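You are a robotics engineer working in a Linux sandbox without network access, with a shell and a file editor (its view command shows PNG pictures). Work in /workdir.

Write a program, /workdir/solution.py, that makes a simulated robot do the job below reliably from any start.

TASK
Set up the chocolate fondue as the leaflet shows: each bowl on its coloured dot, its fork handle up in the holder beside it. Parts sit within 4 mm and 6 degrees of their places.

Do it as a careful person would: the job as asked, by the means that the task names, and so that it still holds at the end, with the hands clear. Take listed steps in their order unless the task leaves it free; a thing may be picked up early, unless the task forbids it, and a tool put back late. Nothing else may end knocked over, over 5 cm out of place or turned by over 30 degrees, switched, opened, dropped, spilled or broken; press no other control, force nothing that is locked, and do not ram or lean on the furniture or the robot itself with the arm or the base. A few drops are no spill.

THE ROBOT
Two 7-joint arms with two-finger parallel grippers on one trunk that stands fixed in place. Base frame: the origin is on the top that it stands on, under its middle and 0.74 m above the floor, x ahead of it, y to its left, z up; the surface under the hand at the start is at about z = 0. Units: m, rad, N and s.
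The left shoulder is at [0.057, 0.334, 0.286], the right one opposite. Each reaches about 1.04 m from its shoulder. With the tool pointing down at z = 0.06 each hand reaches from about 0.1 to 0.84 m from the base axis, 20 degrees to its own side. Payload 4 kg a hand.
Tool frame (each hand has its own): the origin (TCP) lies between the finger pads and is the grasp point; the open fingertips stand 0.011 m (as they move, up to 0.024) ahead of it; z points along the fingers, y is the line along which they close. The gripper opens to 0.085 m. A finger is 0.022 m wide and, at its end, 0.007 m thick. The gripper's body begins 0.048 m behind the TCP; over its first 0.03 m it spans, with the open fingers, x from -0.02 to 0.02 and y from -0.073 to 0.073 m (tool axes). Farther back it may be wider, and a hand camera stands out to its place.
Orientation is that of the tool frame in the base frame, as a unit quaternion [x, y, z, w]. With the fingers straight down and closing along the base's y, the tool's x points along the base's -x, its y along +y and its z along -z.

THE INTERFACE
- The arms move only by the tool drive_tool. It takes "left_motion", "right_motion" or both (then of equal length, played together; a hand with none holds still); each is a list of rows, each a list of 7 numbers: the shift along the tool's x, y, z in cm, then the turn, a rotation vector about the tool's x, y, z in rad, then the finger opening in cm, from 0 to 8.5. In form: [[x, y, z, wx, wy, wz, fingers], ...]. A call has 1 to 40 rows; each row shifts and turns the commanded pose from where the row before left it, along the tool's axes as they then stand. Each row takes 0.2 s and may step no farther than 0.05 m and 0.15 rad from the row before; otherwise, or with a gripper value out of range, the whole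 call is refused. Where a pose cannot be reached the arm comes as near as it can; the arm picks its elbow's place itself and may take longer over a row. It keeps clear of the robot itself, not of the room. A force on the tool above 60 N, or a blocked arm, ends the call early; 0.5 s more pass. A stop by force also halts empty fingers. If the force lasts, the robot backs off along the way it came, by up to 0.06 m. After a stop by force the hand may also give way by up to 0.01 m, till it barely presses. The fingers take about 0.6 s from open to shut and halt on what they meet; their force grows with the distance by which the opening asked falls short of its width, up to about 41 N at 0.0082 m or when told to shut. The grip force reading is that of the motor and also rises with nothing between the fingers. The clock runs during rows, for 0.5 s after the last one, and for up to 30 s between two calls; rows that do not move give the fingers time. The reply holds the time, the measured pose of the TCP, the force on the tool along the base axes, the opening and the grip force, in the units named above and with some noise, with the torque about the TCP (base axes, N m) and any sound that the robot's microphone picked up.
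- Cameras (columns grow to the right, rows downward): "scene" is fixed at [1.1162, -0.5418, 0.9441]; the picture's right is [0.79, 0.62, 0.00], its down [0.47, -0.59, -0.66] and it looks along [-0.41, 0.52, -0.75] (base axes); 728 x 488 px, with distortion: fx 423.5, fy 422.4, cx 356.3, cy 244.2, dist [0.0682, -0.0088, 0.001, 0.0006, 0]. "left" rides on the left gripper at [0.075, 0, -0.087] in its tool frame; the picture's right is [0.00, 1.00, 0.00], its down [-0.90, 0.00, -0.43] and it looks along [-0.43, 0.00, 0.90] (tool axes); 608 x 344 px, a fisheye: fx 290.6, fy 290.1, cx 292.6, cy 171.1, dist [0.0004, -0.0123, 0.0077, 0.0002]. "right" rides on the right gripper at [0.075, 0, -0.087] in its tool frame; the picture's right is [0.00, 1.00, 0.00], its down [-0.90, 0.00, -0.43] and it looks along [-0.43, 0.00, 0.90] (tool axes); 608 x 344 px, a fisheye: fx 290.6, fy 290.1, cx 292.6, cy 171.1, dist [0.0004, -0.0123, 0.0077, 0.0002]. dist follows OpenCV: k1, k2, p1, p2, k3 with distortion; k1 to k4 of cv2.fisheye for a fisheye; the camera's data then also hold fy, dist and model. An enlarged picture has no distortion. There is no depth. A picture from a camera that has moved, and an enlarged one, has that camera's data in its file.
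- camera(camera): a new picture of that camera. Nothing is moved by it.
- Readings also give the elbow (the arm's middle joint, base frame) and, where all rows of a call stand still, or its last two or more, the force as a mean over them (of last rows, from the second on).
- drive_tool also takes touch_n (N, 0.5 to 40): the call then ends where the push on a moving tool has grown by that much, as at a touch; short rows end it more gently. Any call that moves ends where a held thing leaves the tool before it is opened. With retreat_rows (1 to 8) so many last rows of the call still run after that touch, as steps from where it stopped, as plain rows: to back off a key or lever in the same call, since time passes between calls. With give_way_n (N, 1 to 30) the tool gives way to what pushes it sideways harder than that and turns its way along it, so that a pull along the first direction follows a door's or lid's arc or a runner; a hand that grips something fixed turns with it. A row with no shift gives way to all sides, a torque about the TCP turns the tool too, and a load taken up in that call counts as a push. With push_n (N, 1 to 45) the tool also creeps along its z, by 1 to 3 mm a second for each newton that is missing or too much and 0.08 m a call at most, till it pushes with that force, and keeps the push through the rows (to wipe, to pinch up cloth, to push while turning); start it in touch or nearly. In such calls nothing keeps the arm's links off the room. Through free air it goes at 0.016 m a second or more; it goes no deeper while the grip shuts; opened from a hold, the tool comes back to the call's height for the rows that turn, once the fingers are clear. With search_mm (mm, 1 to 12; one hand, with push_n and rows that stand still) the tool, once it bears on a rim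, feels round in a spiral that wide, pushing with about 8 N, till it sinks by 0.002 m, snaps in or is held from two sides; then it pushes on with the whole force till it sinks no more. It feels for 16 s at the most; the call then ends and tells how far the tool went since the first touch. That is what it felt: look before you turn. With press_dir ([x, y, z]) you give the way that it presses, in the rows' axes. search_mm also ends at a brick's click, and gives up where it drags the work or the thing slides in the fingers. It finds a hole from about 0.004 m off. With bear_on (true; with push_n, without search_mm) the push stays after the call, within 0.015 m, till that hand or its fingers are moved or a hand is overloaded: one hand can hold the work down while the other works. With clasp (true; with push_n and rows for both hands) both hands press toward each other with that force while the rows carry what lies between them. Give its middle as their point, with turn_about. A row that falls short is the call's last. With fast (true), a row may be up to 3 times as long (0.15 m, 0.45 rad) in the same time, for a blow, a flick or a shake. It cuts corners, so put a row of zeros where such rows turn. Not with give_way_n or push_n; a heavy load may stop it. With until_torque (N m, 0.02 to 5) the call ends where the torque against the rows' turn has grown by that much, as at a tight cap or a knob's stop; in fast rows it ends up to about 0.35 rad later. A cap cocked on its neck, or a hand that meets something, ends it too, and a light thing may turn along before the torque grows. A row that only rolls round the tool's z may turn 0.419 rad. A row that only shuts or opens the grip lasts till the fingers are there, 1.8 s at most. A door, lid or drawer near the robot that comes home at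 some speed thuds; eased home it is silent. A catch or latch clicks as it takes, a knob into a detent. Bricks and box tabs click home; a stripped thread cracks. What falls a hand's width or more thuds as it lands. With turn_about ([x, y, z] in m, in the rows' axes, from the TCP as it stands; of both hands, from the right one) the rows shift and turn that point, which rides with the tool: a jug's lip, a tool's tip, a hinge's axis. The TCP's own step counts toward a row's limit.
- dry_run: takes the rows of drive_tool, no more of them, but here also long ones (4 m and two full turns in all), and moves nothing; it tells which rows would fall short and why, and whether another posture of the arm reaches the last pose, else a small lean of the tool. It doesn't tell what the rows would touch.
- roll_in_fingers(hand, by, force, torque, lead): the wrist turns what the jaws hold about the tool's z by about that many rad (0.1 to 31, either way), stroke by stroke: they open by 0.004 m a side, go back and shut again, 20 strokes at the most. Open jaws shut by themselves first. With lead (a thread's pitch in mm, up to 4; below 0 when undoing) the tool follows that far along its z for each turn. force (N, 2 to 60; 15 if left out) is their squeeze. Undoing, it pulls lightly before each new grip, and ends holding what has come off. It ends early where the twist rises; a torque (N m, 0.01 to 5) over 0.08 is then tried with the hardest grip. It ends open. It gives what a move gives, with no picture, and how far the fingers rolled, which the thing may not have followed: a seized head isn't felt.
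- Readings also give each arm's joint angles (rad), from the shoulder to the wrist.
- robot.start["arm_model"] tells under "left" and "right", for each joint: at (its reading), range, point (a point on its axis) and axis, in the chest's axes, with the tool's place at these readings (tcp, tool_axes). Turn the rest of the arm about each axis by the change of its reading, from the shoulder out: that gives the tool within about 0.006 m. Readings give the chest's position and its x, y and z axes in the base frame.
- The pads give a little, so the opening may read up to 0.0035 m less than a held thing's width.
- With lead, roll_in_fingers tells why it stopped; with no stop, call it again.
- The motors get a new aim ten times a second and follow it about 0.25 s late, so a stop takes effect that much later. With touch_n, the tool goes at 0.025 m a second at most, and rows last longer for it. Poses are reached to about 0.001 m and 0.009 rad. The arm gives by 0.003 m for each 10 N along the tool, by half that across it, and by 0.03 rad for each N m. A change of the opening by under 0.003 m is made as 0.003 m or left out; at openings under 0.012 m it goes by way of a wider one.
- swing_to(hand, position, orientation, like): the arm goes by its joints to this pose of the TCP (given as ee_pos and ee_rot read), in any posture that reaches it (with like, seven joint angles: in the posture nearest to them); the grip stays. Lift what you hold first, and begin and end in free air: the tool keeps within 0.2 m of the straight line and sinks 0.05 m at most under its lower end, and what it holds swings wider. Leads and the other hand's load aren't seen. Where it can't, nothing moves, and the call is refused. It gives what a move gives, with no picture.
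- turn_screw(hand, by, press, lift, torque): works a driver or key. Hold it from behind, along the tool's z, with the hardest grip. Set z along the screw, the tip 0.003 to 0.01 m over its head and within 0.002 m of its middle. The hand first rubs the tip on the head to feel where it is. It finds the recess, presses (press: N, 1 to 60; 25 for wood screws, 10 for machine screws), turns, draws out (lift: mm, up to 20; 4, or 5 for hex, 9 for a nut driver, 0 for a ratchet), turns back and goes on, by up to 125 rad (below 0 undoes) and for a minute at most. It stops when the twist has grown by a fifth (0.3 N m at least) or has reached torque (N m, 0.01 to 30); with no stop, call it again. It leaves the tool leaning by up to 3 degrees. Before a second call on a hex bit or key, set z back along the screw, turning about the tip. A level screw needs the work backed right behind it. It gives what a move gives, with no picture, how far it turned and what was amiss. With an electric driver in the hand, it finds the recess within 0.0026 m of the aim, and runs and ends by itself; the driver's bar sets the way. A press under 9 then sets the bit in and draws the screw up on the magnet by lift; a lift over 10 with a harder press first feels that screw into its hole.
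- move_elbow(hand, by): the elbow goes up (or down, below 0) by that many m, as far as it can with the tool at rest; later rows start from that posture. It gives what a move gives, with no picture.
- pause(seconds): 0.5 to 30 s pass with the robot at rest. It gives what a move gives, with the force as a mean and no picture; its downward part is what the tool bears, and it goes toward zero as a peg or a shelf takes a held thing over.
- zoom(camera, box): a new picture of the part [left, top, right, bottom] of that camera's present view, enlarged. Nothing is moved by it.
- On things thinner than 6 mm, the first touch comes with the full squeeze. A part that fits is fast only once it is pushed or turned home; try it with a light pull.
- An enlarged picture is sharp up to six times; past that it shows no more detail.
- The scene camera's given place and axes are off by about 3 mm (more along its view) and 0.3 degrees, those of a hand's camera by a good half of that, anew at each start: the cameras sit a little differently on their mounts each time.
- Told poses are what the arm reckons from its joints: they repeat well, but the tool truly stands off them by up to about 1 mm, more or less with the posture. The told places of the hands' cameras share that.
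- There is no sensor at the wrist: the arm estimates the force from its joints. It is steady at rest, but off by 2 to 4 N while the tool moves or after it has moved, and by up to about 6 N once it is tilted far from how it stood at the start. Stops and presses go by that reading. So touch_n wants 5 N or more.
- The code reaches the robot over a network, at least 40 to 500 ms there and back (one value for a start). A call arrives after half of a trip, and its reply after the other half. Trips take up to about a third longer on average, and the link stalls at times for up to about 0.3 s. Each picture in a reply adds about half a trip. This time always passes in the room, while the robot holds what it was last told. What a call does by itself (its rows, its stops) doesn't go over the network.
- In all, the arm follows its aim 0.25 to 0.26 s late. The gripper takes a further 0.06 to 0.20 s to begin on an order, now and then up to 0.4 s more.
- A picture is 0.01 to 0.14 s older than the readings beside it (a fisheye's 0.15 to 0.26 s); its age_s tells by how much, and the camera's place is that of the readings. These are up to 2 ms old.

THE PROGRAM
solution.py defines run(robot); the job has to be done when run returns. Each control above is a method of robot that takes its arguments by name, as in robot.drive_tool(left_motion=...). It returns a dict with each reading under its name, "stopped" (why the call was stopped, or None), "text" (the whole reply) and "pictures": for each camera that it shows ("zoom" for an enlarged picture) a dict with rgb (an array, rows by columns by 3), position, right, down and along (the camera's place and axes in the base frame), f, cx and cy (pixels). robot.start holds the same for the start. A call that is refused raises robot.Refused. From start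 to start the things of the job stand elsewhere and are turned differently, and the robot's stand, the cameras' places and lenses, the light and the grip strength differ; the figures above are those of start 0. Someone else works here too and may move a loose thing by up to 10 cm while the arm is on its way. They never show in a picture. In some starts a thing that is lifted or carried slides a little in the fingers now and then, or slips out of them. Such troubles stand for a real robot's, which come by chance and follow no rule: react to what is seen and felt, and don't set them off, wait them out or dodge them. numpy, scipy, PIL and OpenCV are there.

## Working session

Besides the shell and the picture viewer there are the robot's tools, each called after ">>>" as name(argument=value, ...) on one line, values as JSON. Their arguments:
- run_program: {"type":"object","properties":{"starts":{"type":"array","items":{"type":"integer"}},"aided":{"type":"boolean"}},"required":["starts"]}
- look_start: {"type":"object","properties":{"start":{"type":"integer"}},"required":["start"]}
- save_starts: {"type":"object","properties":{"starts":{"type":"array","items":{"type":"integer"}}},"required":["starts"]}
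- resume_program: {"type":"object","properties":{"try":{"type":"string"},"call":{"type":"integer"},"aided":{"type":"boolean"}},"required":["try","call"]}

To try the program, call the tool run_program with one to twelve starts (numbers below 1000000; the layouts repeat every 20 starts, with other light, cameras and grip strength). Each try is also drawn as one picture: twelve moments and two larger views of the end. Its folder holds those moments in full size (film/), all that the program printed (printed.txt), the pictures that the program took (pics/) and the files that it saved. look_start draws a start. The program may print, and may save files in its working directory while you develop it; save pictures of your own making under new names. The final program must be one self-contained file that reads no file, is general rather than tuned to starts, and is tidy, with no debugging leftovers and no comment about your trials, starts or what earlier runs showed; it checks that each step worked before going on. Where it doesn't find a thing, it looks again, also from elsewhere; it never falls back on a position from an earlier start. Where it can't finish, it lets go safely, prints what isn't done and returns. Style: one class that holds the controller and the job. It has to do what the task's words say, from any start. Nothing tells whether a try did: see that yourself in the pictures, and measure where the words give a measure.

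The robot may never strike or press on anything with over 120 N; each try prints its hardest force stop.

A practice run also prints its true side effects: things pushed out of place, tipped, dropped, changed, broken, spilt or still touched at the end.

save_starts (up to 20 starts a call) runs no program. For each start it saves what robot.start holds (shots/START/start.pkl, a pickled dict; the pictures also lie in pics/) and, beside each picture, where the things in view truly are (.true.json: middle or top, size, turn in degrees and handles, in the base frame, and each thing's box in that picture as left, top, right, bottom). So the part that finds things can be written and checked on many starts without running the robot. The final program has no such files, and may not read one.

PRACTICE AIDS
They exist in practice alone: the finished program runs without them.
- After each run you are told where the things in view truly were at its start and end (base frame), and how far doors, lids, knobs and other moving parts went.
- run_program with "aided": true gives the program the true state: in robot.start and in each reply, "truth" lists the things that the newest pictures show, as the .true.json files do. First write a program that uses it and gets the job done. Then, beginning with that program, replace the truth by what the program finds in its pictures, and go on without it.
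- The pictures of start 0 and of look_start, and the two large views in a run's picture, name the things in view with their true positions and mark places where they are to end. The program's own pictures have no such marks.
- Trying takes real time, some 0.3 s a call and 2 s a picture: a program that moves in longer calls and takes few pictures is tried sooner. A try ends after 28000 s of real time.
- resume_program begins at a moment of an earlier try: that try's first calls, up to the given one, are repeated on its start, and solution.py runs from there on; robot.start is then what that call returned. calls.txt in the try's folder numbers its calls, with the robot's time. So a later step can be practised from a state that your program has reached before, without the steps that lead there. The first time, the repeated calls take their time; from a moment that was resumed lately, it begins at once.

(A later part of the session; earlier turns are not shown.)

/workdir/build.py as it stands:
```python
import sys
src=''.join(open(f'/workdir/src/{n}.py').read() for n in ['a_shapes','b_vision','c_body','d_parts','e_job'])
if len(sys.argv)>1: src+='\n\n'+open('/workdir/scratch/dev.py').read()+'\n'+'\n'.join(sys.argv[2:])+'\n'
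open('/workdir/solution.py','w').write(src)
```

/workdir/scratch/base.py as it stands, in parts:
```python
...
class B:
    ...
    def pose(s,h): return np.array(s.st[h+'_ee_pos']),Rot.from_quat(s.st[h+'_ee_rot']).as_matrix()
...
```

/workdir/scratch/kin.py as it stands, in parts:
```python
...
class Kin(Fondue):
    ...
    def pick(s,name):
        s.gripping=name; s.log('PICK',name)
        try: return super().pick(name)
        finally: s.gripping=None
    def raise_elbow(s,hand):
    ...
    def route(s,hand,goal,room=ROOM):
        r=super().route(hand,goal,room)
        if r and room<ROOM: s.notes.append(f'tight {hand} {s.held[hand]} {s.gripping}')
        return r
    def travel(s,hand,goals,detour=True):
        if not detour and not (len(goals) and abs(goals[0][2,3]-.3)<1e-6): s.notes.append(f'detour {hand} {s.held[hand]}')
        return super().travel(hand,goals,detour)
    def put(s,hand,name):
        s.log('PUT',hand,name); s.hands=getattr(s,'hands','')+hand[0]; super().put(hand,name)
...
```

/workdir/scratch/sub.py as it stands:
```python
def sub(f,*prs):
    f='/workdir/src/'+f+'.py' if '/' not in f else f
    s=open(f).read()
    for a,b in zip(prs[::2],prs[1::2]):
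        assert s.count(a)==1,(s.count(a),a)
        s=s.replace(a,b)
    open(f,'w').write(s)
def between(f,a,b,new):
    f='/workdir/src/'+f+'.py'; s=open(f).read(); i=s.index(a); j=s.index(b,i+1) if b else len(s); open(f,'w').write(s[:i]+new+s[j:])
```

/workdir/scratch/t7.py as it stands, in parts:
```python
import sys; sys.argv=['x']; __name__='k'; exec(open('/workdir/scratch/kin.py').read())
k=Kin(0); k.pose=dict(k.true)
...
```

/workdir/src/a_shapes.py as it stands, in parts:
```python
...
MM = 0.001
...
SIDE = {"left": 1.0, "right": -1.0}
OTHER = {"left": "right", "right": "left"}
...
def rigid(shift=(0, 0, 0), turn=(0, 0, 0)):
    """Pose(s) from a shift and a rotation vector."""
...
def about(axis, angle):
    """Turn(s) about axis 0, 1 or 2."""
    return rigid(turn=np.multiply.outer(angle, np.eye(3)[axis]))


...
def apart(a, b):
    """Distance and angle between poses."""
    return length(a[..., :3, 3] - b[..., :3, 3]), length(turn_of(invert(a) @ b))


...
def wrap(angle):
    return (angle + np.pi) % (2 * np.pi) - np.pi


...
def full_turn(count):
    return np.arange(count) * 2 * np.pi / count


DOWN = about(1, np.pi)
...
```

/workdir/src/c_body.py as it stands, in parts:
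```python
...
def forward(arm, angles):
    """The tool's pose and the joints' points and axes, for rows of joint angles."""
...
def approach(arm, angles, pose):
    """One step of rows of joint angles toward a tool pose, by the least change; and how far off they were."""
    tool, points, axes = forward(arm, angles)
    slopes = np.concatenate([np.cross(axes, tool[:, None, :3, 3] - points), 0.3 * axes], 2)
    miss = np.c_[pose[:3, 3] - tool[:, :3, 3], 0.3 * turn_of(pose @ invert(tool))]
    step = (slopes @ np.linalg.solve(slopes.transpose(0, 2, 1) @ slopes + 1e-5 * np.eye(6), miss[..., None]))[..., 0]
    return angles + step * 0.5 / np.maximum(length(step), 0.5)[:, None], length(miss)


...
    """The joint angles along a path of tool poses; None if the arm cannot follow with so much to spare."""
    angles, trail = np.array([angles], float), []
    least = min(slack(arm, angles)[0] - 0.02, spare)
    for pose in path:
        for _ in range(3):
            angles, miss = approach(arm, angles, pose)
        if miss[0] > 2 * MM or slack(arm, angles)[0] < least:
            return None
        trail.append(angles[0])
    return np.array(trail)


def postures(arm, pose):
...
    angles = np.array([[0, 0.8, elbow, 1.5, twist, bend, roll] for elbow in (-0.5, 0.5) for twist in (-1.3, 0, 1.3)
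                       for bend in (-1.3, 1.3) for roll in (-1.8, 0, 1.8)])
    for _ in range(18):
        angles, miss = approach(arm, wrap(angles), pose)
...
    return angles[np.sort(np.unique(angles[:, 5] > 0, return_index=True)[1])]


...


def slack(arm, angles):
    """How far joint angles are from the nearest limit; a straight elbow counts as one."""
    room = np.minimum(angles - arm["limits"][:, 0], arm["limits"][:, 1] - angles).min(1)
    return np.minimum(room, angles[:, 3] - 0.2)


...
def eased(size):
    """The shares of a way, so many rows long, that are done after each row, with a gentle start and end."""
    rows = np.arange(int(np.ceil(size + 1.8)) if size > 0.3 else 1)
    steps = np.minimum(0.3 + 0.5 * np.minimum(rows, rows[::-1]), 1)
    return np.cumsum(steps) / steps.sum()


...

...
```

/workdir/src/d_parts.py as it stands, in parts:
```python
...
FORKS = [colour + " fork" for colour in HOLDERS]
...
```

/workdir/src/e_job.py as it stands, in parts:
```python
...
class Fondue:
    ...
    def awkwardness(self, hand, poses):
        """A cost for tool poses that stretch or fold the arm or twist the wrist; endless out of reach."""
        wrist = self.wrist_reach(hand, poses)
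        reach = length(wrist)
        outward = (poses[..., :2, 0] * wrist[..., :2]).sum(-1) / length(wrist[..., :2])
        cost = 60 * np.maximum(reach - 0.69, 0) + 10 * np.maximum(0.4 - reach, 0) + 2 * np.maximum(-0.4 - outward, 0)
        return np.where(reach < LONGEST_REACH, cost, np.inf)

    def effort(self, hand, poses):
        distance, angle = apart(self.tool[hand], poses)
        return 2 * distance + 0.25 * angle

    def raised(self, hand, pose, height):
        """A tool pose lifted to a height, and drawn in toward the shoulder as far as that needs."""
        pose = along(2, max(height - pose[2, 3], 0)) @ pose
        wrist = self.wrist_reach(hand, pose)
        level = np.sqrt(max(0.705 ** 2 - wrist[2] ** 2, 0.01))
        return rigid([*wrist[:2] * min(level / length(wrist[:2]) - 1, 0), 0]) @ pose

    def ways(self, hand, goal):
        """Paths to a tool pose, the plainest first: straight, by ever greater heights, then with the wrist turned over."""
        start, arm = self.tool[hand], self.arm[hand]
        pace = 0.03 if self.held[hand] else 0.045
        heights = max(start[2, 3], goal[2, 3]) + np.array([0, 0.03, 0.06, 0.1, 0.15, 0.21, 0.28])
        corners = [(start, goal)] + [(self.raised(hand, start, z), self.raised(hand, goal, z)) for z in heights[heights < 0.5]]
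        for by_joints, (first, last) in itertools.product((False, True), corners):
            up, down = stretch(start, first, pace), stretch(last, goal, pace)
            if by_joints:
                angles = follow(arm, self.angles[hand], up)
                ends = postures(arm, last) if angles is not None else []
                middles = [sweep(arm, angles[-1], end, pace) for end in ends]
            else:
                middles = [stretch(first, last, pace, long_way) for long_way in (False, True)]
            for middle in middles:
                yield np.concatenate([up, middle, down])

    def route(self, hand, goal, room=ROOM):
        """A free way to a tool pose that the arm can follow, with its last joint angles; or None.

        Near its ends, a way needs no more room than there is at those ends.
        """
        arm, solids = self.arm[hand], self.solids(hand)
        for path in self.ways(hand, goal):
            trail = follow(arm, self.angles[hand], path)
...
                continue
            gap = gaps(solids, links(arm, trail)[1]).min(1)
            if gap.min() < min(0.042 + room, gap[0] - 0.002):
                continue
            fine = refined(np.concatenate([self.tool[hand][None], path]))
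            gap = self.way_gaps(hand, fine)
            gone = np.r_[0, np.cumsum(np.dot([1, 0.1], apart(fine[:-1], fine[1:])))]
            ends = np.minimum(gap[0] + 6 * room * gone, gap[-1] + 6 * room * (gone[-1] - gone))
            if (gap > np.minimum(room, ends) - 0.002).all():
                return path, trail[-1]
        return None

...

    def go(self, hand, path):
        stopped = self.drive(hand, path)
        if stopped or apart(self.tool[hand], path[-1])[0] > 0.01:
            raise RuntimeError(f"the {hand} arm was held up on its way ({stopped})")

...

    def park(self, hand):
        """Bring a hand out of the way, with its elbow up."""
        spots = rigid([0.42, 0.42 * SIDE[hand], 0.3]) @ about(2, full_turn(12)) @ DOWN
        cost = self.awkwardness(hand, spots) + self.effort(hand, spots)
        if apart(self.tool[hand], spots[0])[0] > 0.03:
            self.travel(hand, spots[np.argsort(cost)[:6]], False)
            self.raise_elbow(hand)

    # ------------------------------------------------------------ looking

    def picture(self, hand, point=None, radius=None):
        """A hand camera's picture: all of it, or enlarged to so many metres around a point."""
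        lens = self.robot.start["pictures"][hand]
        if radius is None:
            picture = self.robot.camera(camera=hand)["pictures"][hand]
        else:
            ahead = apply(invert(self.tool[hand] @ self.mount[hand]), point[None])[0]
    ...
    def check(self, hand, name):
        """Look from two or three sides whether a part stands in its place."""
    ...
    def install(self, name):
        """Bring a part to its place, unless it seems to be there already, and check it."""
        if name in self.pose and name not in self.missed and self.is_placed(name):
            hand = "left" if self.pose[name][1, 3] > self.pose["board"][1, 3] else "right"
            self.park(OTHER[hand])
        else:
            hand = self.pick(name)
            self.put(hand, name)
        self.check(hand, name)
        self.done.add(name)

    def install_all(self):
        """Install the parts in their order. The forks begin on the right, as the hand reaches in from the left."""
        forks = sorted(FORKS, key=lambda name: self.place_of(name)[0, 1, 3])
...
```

```bash
cd /workdir; python3 - <<'EOF'
import sys; sys.path.insert(0,'scratch')
from sub import *
between('c_body','def sweep(',None,'''def sweep(arm, angles, posture, pace):
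    """Tool poses, one a row, that lead the joints to a posture; the wrist turns over only while it isn't twisted."""
    knots = [angles, posture]
    if angles[5] * posture[5] < 0:
        middle = angles + (posture - angles) * angles[5] / (angles[5] - posture[5])
        knots[1:1] = [np.r_[middle[:4], 0, np.clip(end[5], -0.4, 0.4), middle[6]] for end in knots]
    trail = np.vstack([np.linspace(a, b, 30) for a, b in zip(knots, knots[1:])])
    poses = forward(arm, trail)[0]
    distances, turns = apart(poses[:-1], poses[1:])
    done = np.r_[0, np.cumsum(np.maximum(distances / pace, turns / 0.13) + 1e-6)]
    return forward(arm, np.stack([np.interp(eased(done[-1]) * done[-1], done, joint) for joint in trail.T], 1))[0]
''')
between('c_body','def postures(','def slack','''def postures(arm, pose):
    """The easiest joint angles that reach a tool pose, for each of the wrist's two ways."""
    angles = np.array([[0, 0.8, elbow, 1.5, twist, bend, roll] for elbow in (-0.5, 0.5) for twist in (-1.3, 0, 1.3)
                       for bend in (-1.3, 1.3) for roll in (-1.8, 0, 1.8)])
    for _ in range(18):
        angles, miss = approach(arm, wrap(angles), pose)
    angles = angles[(miss < MM) & (slack(arm, angles) > 0.1) & (angles[:, 1] > 0) & (strain(angles) < 1)]
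    angles = angles[np.argsort(strain(angles))]
    return angles[np.sort(np.unique(angles[:, 5] > 0, return_index=True)[1])]


def strain(angles):
    """Over 1 where the elbow has dropped far to a side, or the wrist is near an end of its travel."""
    return (abs(angles[..., [2, 4, 5, 6]]) / [1.15, 2.3, 1.85, 2.75]).max(-1)


''')
sub('e_job','sweep(arm, angles[-1], end, first, last, pace)','sweep(arm, angles[-1], end, pace)',
'if trail is None or slack(arm, trail[-1:])[0] < 0.1 + 10 * room:','if trail is None or room == ROOM and strain(trail[-1]) > 1:')
sub('c_body','def follow(arm, angles, path, spare=0.12):','def follow(arm, angles, path, spare=0.1):')
EOF
export OMP_NUM_THREADS=1 OPENBLAS_NUM_THREADS=1; time python3 scratch/kin.py 0 v | sed -n '/PICK green fork/,$p' | head -70
```

```text
PICK green fork
   elbow left [ 0.4  1.   0.2  0.9 -0.3  1.6 -0.6]
   drive left 11 [0.71  0.192 0.108] [ 0.4  1.1  0.3  0.8  0.   1.4 -0.1]
PUT left green fork
   drive left 52 [ 0.473 -0.065  0.249] [-0.3  1.1 -0.9  2.2  0.9 -0.9  0.5]
   drive right 20 [ 0.526 -0.099  0.277] [ 0.3  0.7 -0.2  1.  -0.1  1.7 -0.8]
   drive right 14 [ 0.488 -0.131  0.277] [ 0.2  0.4 -0.   1.5 -0.3  1.2 -1.5]
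   drive left 16 [ 0.473 -0.065  0.184] [-0.3  1.3 -0.8  2.2  1.  -1.   0.6]
   drive left 13 [0.509 0.076 0.198] [-0.4  1.  -0.6  1.6  2.3 -1.1 -0.8]
   drive left 37 [ 0.43  -0.003  0.288] [ 1.5  0.2  1.1  2.  -0.9  0.7 -1.9]
PICK red fork
   drive right 11 [ 0.42 -0.42  0.3 ] [-0.1  0.2  0.2  1.7 -0.   1.3 -1.3]
   elbow left [ 1.3  0.2  0.9  2.  -0.8  0.7 -2. ]
   drive left 25 [0.722 0.275 0.111] [ 0.2  1.1  0.5  0.8 -0.4  1.4  0.3]
PUT left red fork
   drive left 33 [ 0.634 -0.053  0.249] [-0.   1.2 -0.4  1.  -1.2  1.4  2.2]
   drive right 12 [ 0.622 -0.12   0.277] [ 0.3  0.6  0.1  1.1 -0.3  1.3 -1.9]
   drive right 48 [ 0.584 -0.089  0.277] [-0.1  0.6 -1.   1.4  0.7  1.1  2.6]
   drive left 16 [ 0.634 -0.053  0.184] [-0.   1.4 -0.4  1.  -1.2  1.4  2.3]
   drive left 37 [ 0.492 -0.025  0.237] [ 1.7  0.5  1.   2.2 -0.2 -0.3 -0.4]
PICK yellow fork
   drive right 46 [ 0.42 -0.42  0.3 ] [-0.2  0.2  0.1  1.7 -0.   1.3 -1.8]
   elbow left [ 1.2  0.4  0.3  2.2 -0.9 -0.5  0.4]
   drive left 14 [0.724 0.281 0.108] [ 0.5  1.2  1.   0.8 -0.7  1.4  0.3]
PUT left yellow fork
   drive left 29 [0.473 0.076 0.249] [-0.1  0.9  0.   1.8 -1.3  1.7  2.7]
   drive right 14 [0.478 0.009 0.277] [ 0.3  0.5 -0.3  1.3 -0.2  1.2 -1.9]
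   drive right 52 [0.423 0.04  0.277] [ 0.2  0.6 -1.1  1.6  0.8  1.2  2. ]
   drive left 16 [0.473 0.076 0.184] [-0.1  1.1  0.   1.7 -1.3  1.7  2.8]
   drive left 29 [0.505 0.086 0.31 ] [ 0.8  0.7  0.9  1.1 -0.7  1.8 -0.7]
PICK blue fork
   drive right 46 [ 0.42 -0.42  0.3 ] [-0.4  0.2 -0.2  1.7  0.   1.3 -1.9]
   elbow left [ 0.5  0.6  0.2  1.1 -0.4  1.7 -1. ]
   drive left 12 [0.685 0.249 0.112] [ 0.2  1.   0.1  0.8 -0.1  1.4  0.1]
PUT left blue fork
   drive left 31 [0.615 0.087 0.208] [-0.7  1.3 -1.1  1.8 -1.1  0.5  2.6]
   drive right 15 [0.613 0.019 0.277] [ 0.3  0.8 -0.4  0.9  0.   1.3 -2.3]
   drive right 50 [0.575 0.051 0.277] [ 0.2  0.9 -1.1  1.1  1.   1.4  2.3]
   drive left 16 [0.615 0.087 0.143] [-0.7  1.5 -1.   1.8 -1.1  0.5  2.7]
   drive left 10 [0.652 0.227 0.198] [-0.5  1.3 -0.7  0.8 -0.5  1.6  2. ]
   drive left 14 [0.42 0.42 0.3 ] [-0.6  0.2 -0.4  1.7  0.1  1.3  1.7]
   drive right 11 [0.447 0.03  0.318] [ 0.4  0.6 -1.   1.3  0.8  1.6  1.5]
   drive right 15 [ 0.554 -0.035  0.339] [ 0.1  0.8 -0.9  0.9  0.4  1.6  1. ]
   drive right 13 [ 0.42 -0.42  0.3 ] [-1.1  0.3 -1.1  1.7  0.3  1.3  1.5]
   elbow right [-0.8  0.2 -0.7  1.7  0.1  1.3  1.7]
The fondue is set up.
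0 board [ 0.55 -0.01] rrrrrrllllllll sim 659s cpu 18s top [60, 61, 61, 91, 133, 130, 160, 159, 90, 60, 381, 230, 106, 218] '' []
real	0m18.703s
user	0m18.278s
sys	0m0.292s
```

```bash
cd /workdir; python3 - <<'EOF'
import sys; sys.path.insert(0,'scratch')
from sub import *
sub('c_body','miss = np.c_[pose[:3, 3] - tool','miss = np.c_[pose[..., :3, 3] - tool')
between('e_job','    def effort(','    def raised','''    def effort(self, hand, poses):
        """A cost for the way to tool poses, higher where the direct way would strain the arm."""
        flat = poses.reshape(-1, 4, 4)
        angles = np.tile(self.angles[hand], (len(flat), 1))
        for _ in range(12):
            angles = approach(self.arm[hand], angles, flat)[0]
        distance, angle = apart(self.tool[hand], poses)
        return 2 * distance + 0.25 * angle + np.clip(8 * (strain(angles) - 0.9), 0, 1.2).reshape(distance.shape)

''')
sub('e_job','''            hand = self.pick(name)
            self.put(hand, name)
        self.check(hand, name)
''','''            hand = self.pick(name)
            self.put(hand, name)
            if name in FORKS:
                self.park(hand)
                hand = OTHER[hand]
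        self.check(hand, name)
''')
EOF
export OMP_NUM_THREADS=1 OPENBLAS_NUM_THREADS=1; time python3 scratch/kin.py
```

```text
0 board [ 0.55 -0.01] rrrrrrllllllll sim 653s cpu 15s top [60, 61, 61, 91, 133, 130, 160, 159, 90, 60, 381, 310, 330, 248] 'The fondue is set up.' []
1 board [ 0.48 -0.01] rrrrrrllllllll sim 644s cpu 16s top [60, 62, 62, 92, 133, 130, 160, 160, 90, 60, 332, 286, 249, 248] 'The fondue is set up.' []
2 board [0.5  0.04] rrrrrrllllllll sim 640s cpu 16s top [60, 62, 92, 92, 133, 130, 160, 160, 90, 60, 331, 292, 338, 248] 'The fondue is set up.' []
4 board [0.5  0.04] rrrrrrllllllll sim 639s cpu 16s top [60, 62, 92, 62, 133, 130, 160, 160, 90, 60, 331, 331, 218, 288] 'The fondue is set up.' []
5 board [ 0.47 -0.  ] rrrrrrllllllll sim 645s cpu 18s top [60, 62, 62, 92, 133, 130, 160, 160, 90, 60, 331, 284, 248, 189] 'The fondue is set up.' ['tight right None None']
6 board [ 0.46 -0.  ] rrrrrrllllllll sim 630s cpu 16s top [60, 122, 122, 92, 133, 130, 160, 160, 90, 60, 331, 277, 288, 231] 'The fondue is set up.' []
7 board [0.53 0.04] rrrrrrllllllll sim 676s cpu 17s top [60, 122, 122, 122, 133, 130, 160, 160, 90, 60, 292, 432, 97, 218] 'The fondue is set up.' []
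9 board [ 0.58 -0.  ] rrrrrrllllllll sim 646s cpu 14s top [60, 91, 122, 91, 133, 130, 160, 159, 90, 60, 232, 364, 248, 218] 'The fondue is set up.' []
10 board [ 0.47 -0.01] rrrrrrllllllll sim 630s cpu 16s top [60, 122, 122, 92, 133, 130, 160, 160, 90, 60, 331, 271, 248, 193] 'The fondue is set up.' []
11 board [ 0.57 -0.01] rrrrrrllllllll sim 651s cpu 15s top [60, 62, 62, 92, 133, 130, 160, 160, 90, 60, 292, 331, 248, 338] 'The fondue is set up.' []
12 board [ 0.48 -0.01] rrrrrrllllllll sim 642s cpu 15s top [60, 62, 62, 92, 133, 130, 160, 160, 90, 60, 285, 332, 103, 189] 'The fondue is set up.' []
13 board [ 0.58 -0.01] rrrrrrllllllll sim 630s cpu 22s top [60, 62, 92, 92, 133, 130, 160, 159, 90, 60, 231, 331, 90, 188] 'red fork: the left arm finds no free way\nThe fondue is set up.' []
14 board [0.4  0.03] rrrrrrllllllll sim 643s cpu 19s top [60, 62, 62, 92, 133, 130, 160, 160, 90, 60, 311, 331, 99, 248] 'The fondue is set up.' ['tight left None None']
15 board [ 0.58 -0.01] rrrrrrllllllll sim 636s cpu 21s top [60, 122, 122, 92, 133, 130, 160, 159, 90, 60, 232, 331, 93, 188] 'red fork: the left arm finds no free way\nThe fondue is set up.' []
16 board [ 0.48 -0.01] rrrrrrllllllll sim 644s cpu 18s top [60, 92, 122, 92, 133, 130, 160, 160, 90, 60, 250, 234, 188, 288] 'The fondue is set up.' ['tight left None None']
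17 board [0.51 0.04] rrrrrrllllllll sim 668s cpu 16s top [60, 62, 92, 92, 133, 130, 160, 160, 90, 60, 292, 292, 218, 290] 'The fondue is set up.' []
18 board [ 0.58 -0.01] rrrrrrllllllll sim 682s cpu 15s top [60, 92, 122, 92, 132, 130, 160, 159, 90, 60, 377, 280, 289, 228] 'The fondue is set up.' []
19 board [ 0.58 -0.01] rrrrrrllllllll sim 644s cpu 15s top [60, 122, 122, 61, 132, 130, 60, 60, 159, 160, 331, 91, 189, 103] 'The fondue is set up.' []
real	2m33.133s
user	4m52.497s
sys	0m4.821s
```

```bash
cd /workdir; export OMP_NUM_THREADS=1 OPENBLAS_NUM_THREADS=1; python3 scratch/kin.py 13 v | sed -n '/PICK red fork/,/PICK yellow fork/p' | head -70
```

```text
PICK red fork
   drive right 12 [ 0.42 -0.42  0.3 ] [-0.1  0.2  0.2  1.7 -0.   1.3 -0.2]
   drive left 15 [0.655 0.261 0.112] [ 0.1  1.  -0.1  1.   0.1  1.3 -0. ]
PUT left red fork
   drive left 40 [ 0.656 -0.06   0.251] [-0.3  1.3 -1.   1.2 -0.7  0.8  2. ]
   drive right 15 [ 0.648 -0.129  0.276] [ 0.3  0.7  0.3  1.  -0.5  1.4 -1.8]
   drive right 27 [0.544 0.014 0.202] [ 1.3  0.9  0.5  1.3  0.6  1.2 -2. ]
   drive left 16 [ 0.656 -0.06   0.186] [-0.3  1.4 -1.   1.2 -0.6  0.8  2.1]
   elbow left [ 0.1  1.2 -0.   1.2 -1.5  1.4  2.4]
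red fork: the left arm finds no free way
   drive left 15 [0.42 0.42 0.3 ] [ 0.2  0.2  0.6  1.7 -0.1  1.3  1.9]
   elbow left [ 0.2  0.2  0.6  1.7 -0.1  1.3  1.9]
   drive right 20 [ 0.648 -0.133  0.31 ] [ 0.3  0.7  0.2  0.9 -0.4  1.5 -1.8]
PICK yellow fork
```

```bash
cd /workdir; python3 - <<'EOF'
import sys; sys.path.insert(0,'scratch')
from sub import *
between('e_job','    def travel(','    def go(self','''    def take_way(self, hand, goals):
        """Go to the first of some tool poses to which there is a way. Tells which one it was, or None."""
        for room in (ROOM, ROOM / 3):
            for index, goal in enumerate(goals):
                way = self.route(hand, goal, room)
                if way:
                    self.go(hand, way[0])
                    return index
            self.raise_elbow(hand)
        return None

    def travel(self, hand, goals):
        """The same, if need be after the other hand has made room, or by way of the own parking place."""
        index = self.take_way(hand, goals)
        for mover in (OTHER[hand], hand):
            if index is None and len(goals) and (mover == hand or not self.held[mover]):
                self.take_way(mover, self.parking(mover))
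                index = self.take_way(hand, goals)
        if index is None:
            raise RuntimeError(f"the {hand} arm finds no free way")
        return index

''')
between('e_job','    def park(','    # ------------------------------------------------------------ looking','''    def parking(self, hand):
        """Tool poses out of the way, the nearest first."""
        spots = rigid([0.42, 0.42 * SIDE[hand], 0.3]) @ about(2, full_turn(12)) @ DOWN
        return spots[np.argsort(self.awkwardness(hand, spots) + self.effort(hand, spots))[:6]]

    def park(self, hand):
        spots = self.parking(hand)
        if apart(self.tool[hand], spots[0])[0] > 0.03:
            self.travel(hand, spots)
            self.raise_elbow(hand)

''')
sub('e_job','''            if name in FORKS:
                self.park(hand)
                hand = OTHER[hand]
        self.check(hand, name)
''','''        self.check(OTHER[hand] if name in FORKS and self.tool[hand][2, 2] > -0.5 else hand, name)
''')
between('/workdir/scratch/kin.py'[:0]+'../scratch/kin','    def travel(s','    def put(s','''    def take_way(s,hand,goals):
        r=super().take_way(hand,goals)
        if r is None: s.notes.append(f'noway {hand} {s.held[hand]} {len(goals)}')
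        return r
''')
EOF
export OMP_NUM_THREADS=1 OPENBLAS_NUM_THREADS=1; for n in 13 19; do python3 scratch/kin.py $n & done; wait; python3 build.py dev ""
```

```text
13 board [ 0.58 -0.01] rrrrrrllllllll sim 630s cpu 15s top [60, 62, 92, 92, 133, 130, 160, 159, 90, 60, 231, 276, 248, 188] 'The fondue is set up.' []
19 board [ 0.58 -0.01] rrrrrrllllllll sim 626s cpu 16s top [60, 122, 122, 61, 132, 130, 60, 60, 159, 160, 331, 91, 189, 94] 'The fondue is set up.' []
```

>>> run_program(starts=[1,14], aided=true)

```text
start 1: the program ran to its end; ended at 1694 s after 767 calls; force stops 0; side effects: none; picture: runs/011_start1/film.png
truly, at the start (base frame, m): fondue board middle [0.48, -0.01, 0.032], turned 90.0 degrees; black leg middle [0.655, -0.308, 0.049], turned 92.0 degrees; black leg middle [0.654, -0.261, 0.049], turned 92.0 degrees; black leg middle [0.653, -0.214, 0.049], turned 92.0 degrees; pink tealight middle [0.536, -0.4, 0.013], turned 50.0 degrees; pot ring middle [0.533, -0.261, 0.01], turned -168.0 degrees; fondue pot middle [0.625, -0.397, 0.036], turned 92.0 degrees; red dip bowl middle [0.635, 0.431, 0.023], turned 88.0 degrees; red fondue fork middle [0.559, 0.292, 0.023], turned 88.0 degrees; green dip bowl middle [0.589, 0.369, 0.023], turned 88.0 degrees; green fondue fork middle [0.556, 0.232, 0.023], turned 88.0 degrees; yellow dip bowl middle [0.542, 0.435, 0.023], turned 88.0 degrees; yellow fondue fork middle [0.56, 0.322, 0.023], turned 88.0 degrees; blue dip bowl middle [0.497, 0.373, 0.023], turned 88.0 degrees; blue fondue fork middle [0.558, 0.262, 0.023], turned 88.0 degrees; fondue set leaflet middle [0.204, -0.058, 0.133], turned 90.0 degrees
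truly, at the end (base frame, m): fondue board middle [0.48, -0.01, 0.032], turned 90.0 degrees; black leg middle [0.424, -0.01, 0.062], turned 122.0 degrees; black leg middle [0.508, 0.038, 0.062], turned 92.0 degrees; black leg middle [0.508, -0.058, 0.062], turned 92.0 degrees; pink tealight middle [0.481, -0.01, 0.026], turned 50.0 degrees; pot ring middle [0.484, -0.017, 0.098], turned -150.0 degrees; fondue pot middle [0.479, -0.008, 0.105], turned 90.0 degrees; red dip bowl middle [0.521, -0.121, 0.036], turned 147.0 degrees; red fondue fork middle [0.551, -0.08, 0.103], turned 98.0 degrees; green dip bowl middle [0.44, -0.122, 0.036], turned 88.0 degrees; green fondue fork middle [0.399, -0.08, 0.103], turned -90.0 degrees; yellow dip bowl middle [0.44, 0.102, 0.036], turned 58.0 degrees; yellow fondue fork middle [0.404, 0.063, 0.104], turned -15.0 degrees; blue dip bowl middle [0.52, 0.103, 0.036], turned 73.0 degrees; blue fondue fork middle [0.554, 0.057, 0.104], turned -22.0 degrees; toy boat middle [0.4, -0.55, 0.018], turned 160.0 degrees
red fork: the red fork doesn't stand in its place
green fork: the green fork doesn't stand in its place
green fork: the green fork doesn't stand in its place
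blue fork: the blue fork doesn't stand in its place
blue fork: the blue fork doesn't go into its place
blue fork: the blue fork doesn't stand in its place
yellow fork: the yellow fork doesn't stand in its place
The fondue is set up.

start 14: the program ran to its end; ended at 2258 s after 956 calls; force stops 0; side effects: none; picture: runs/011_start14/film.png
truly, at the start (base frame, m): fondue board middle [0.4, 0.033, 0.032], turned 90.0 degrees; black leg middle [0.575, -0.27, 0.049], turned 87.0 degrees; black leg middle [0.578, -0.223, 0.049], turned 87.0 degrees; black leg middle [0.58, -0.176, 0.049], turned 87.0 degrees; pink tealight middle [0.418, -0.359, 0.013], turned 51.0 degrees; pot ring middle [0.464, -0.223, 0.01], turned 87.0 degrees; fondue pot middle [0.538, -0.356, 0.036], turned 87.0 degrees; red dip bowl middle [0.581, 0.454, 0.023], turned 83.0 degrees; red fondue fork middle [0.493, 0.322, 0.023], turned 83.0 degrees; green dip bowl middle [0.53, 0.396, 0.023], turned 83.0 degrees; green fondue fork middle [0.486, 0.262, 0.023], turned 83.0 degrees; yellow dip bowl middle [0.489, 0.466, 0.023], turned 83.0 degrees; yellow fondue fork middle [0.497, 0.352, 0.023], turned 83.0 degrees; blue dip bowl middle [0.438, 0.408, 0.023], turned 83.0 degrees; blue fondue fork middle [0.489, 0.292, 0.023], turned 83.0 degrees; pot tray middle [0.497, -0.277, 0.013], turned 87.0 degrees
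truly, at the end (base frame, m): fondue board middle [0.4, 0.033, 0.032], turned 90.0 degrees; black leg middle [0.428, -0.015, 0.062], turned 87.0 degrees; black leg middle [0.428, 0.081, 0.062], turned 87.0 degrees; black leg middle [0.345, 0.033, 0.062], turned 87.0 degrees; pink tealight middle [0.401, 0.033, 0.026], turned 51.0 degrees; pot ring middle [0.393, 0.033, 0.098], turned 91.0 degrees; fondue pot middle [0.399, 0.034, 0.105], turned 88.0 degrees; red dip bowl middle [0.441, -0.079, 0.036], turned 139.0 degrees; red fondue fork middle [0.479, -0.033, 0.104], turned -29.0 degrees; green dip bowl middle [0.361, -0.079, 0.036], turned 70.0 degrees; green fondue fork middle [0.32, -0.039, 0.103], turned -74.0 degrees; yellow dip bowl middle [0.359, 0.145, 0.036], turned 53.0 degrees; yellow fondue fork middle [0.39, 0.169, 0.048], turned 158.0 degrees; blue dip bowl middle [0.439, 0.146, 0.036], turned 83.0 degrees; blue fondue fork middle [0.472, 0.1, 0.103], turned -44.0 degrees; toy boat middle [0.35, -0.5, 0.018], turned 160.0 degrees
green bowl: the green bowl slipped out
green fork: the fingers didn't close on the green fork
red fork: the fingers didn't close on the red fork
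red fork: the red fork doesn't stand in its place
yellow fork: the yellow fork doesn't stand in its place
yellow fork: the yellow fork doesn't stand in its place
yellow fork: the yellow fork doesn't go into its place
yellow fork: the yellow fork doesn't go into its place
yellow fork: the yellow fork doesn't go into its place
yellow fork: the yellow fork doesn't go into its place
yellow fork: the yellow fork doesn't go into its place
yellow fork: there is no room to grip the yellow fork
yellow fork: there is no room to grip the yellow fork
yellow fork: there is no room to grip the yellow fork
Not done: yellow fork
```

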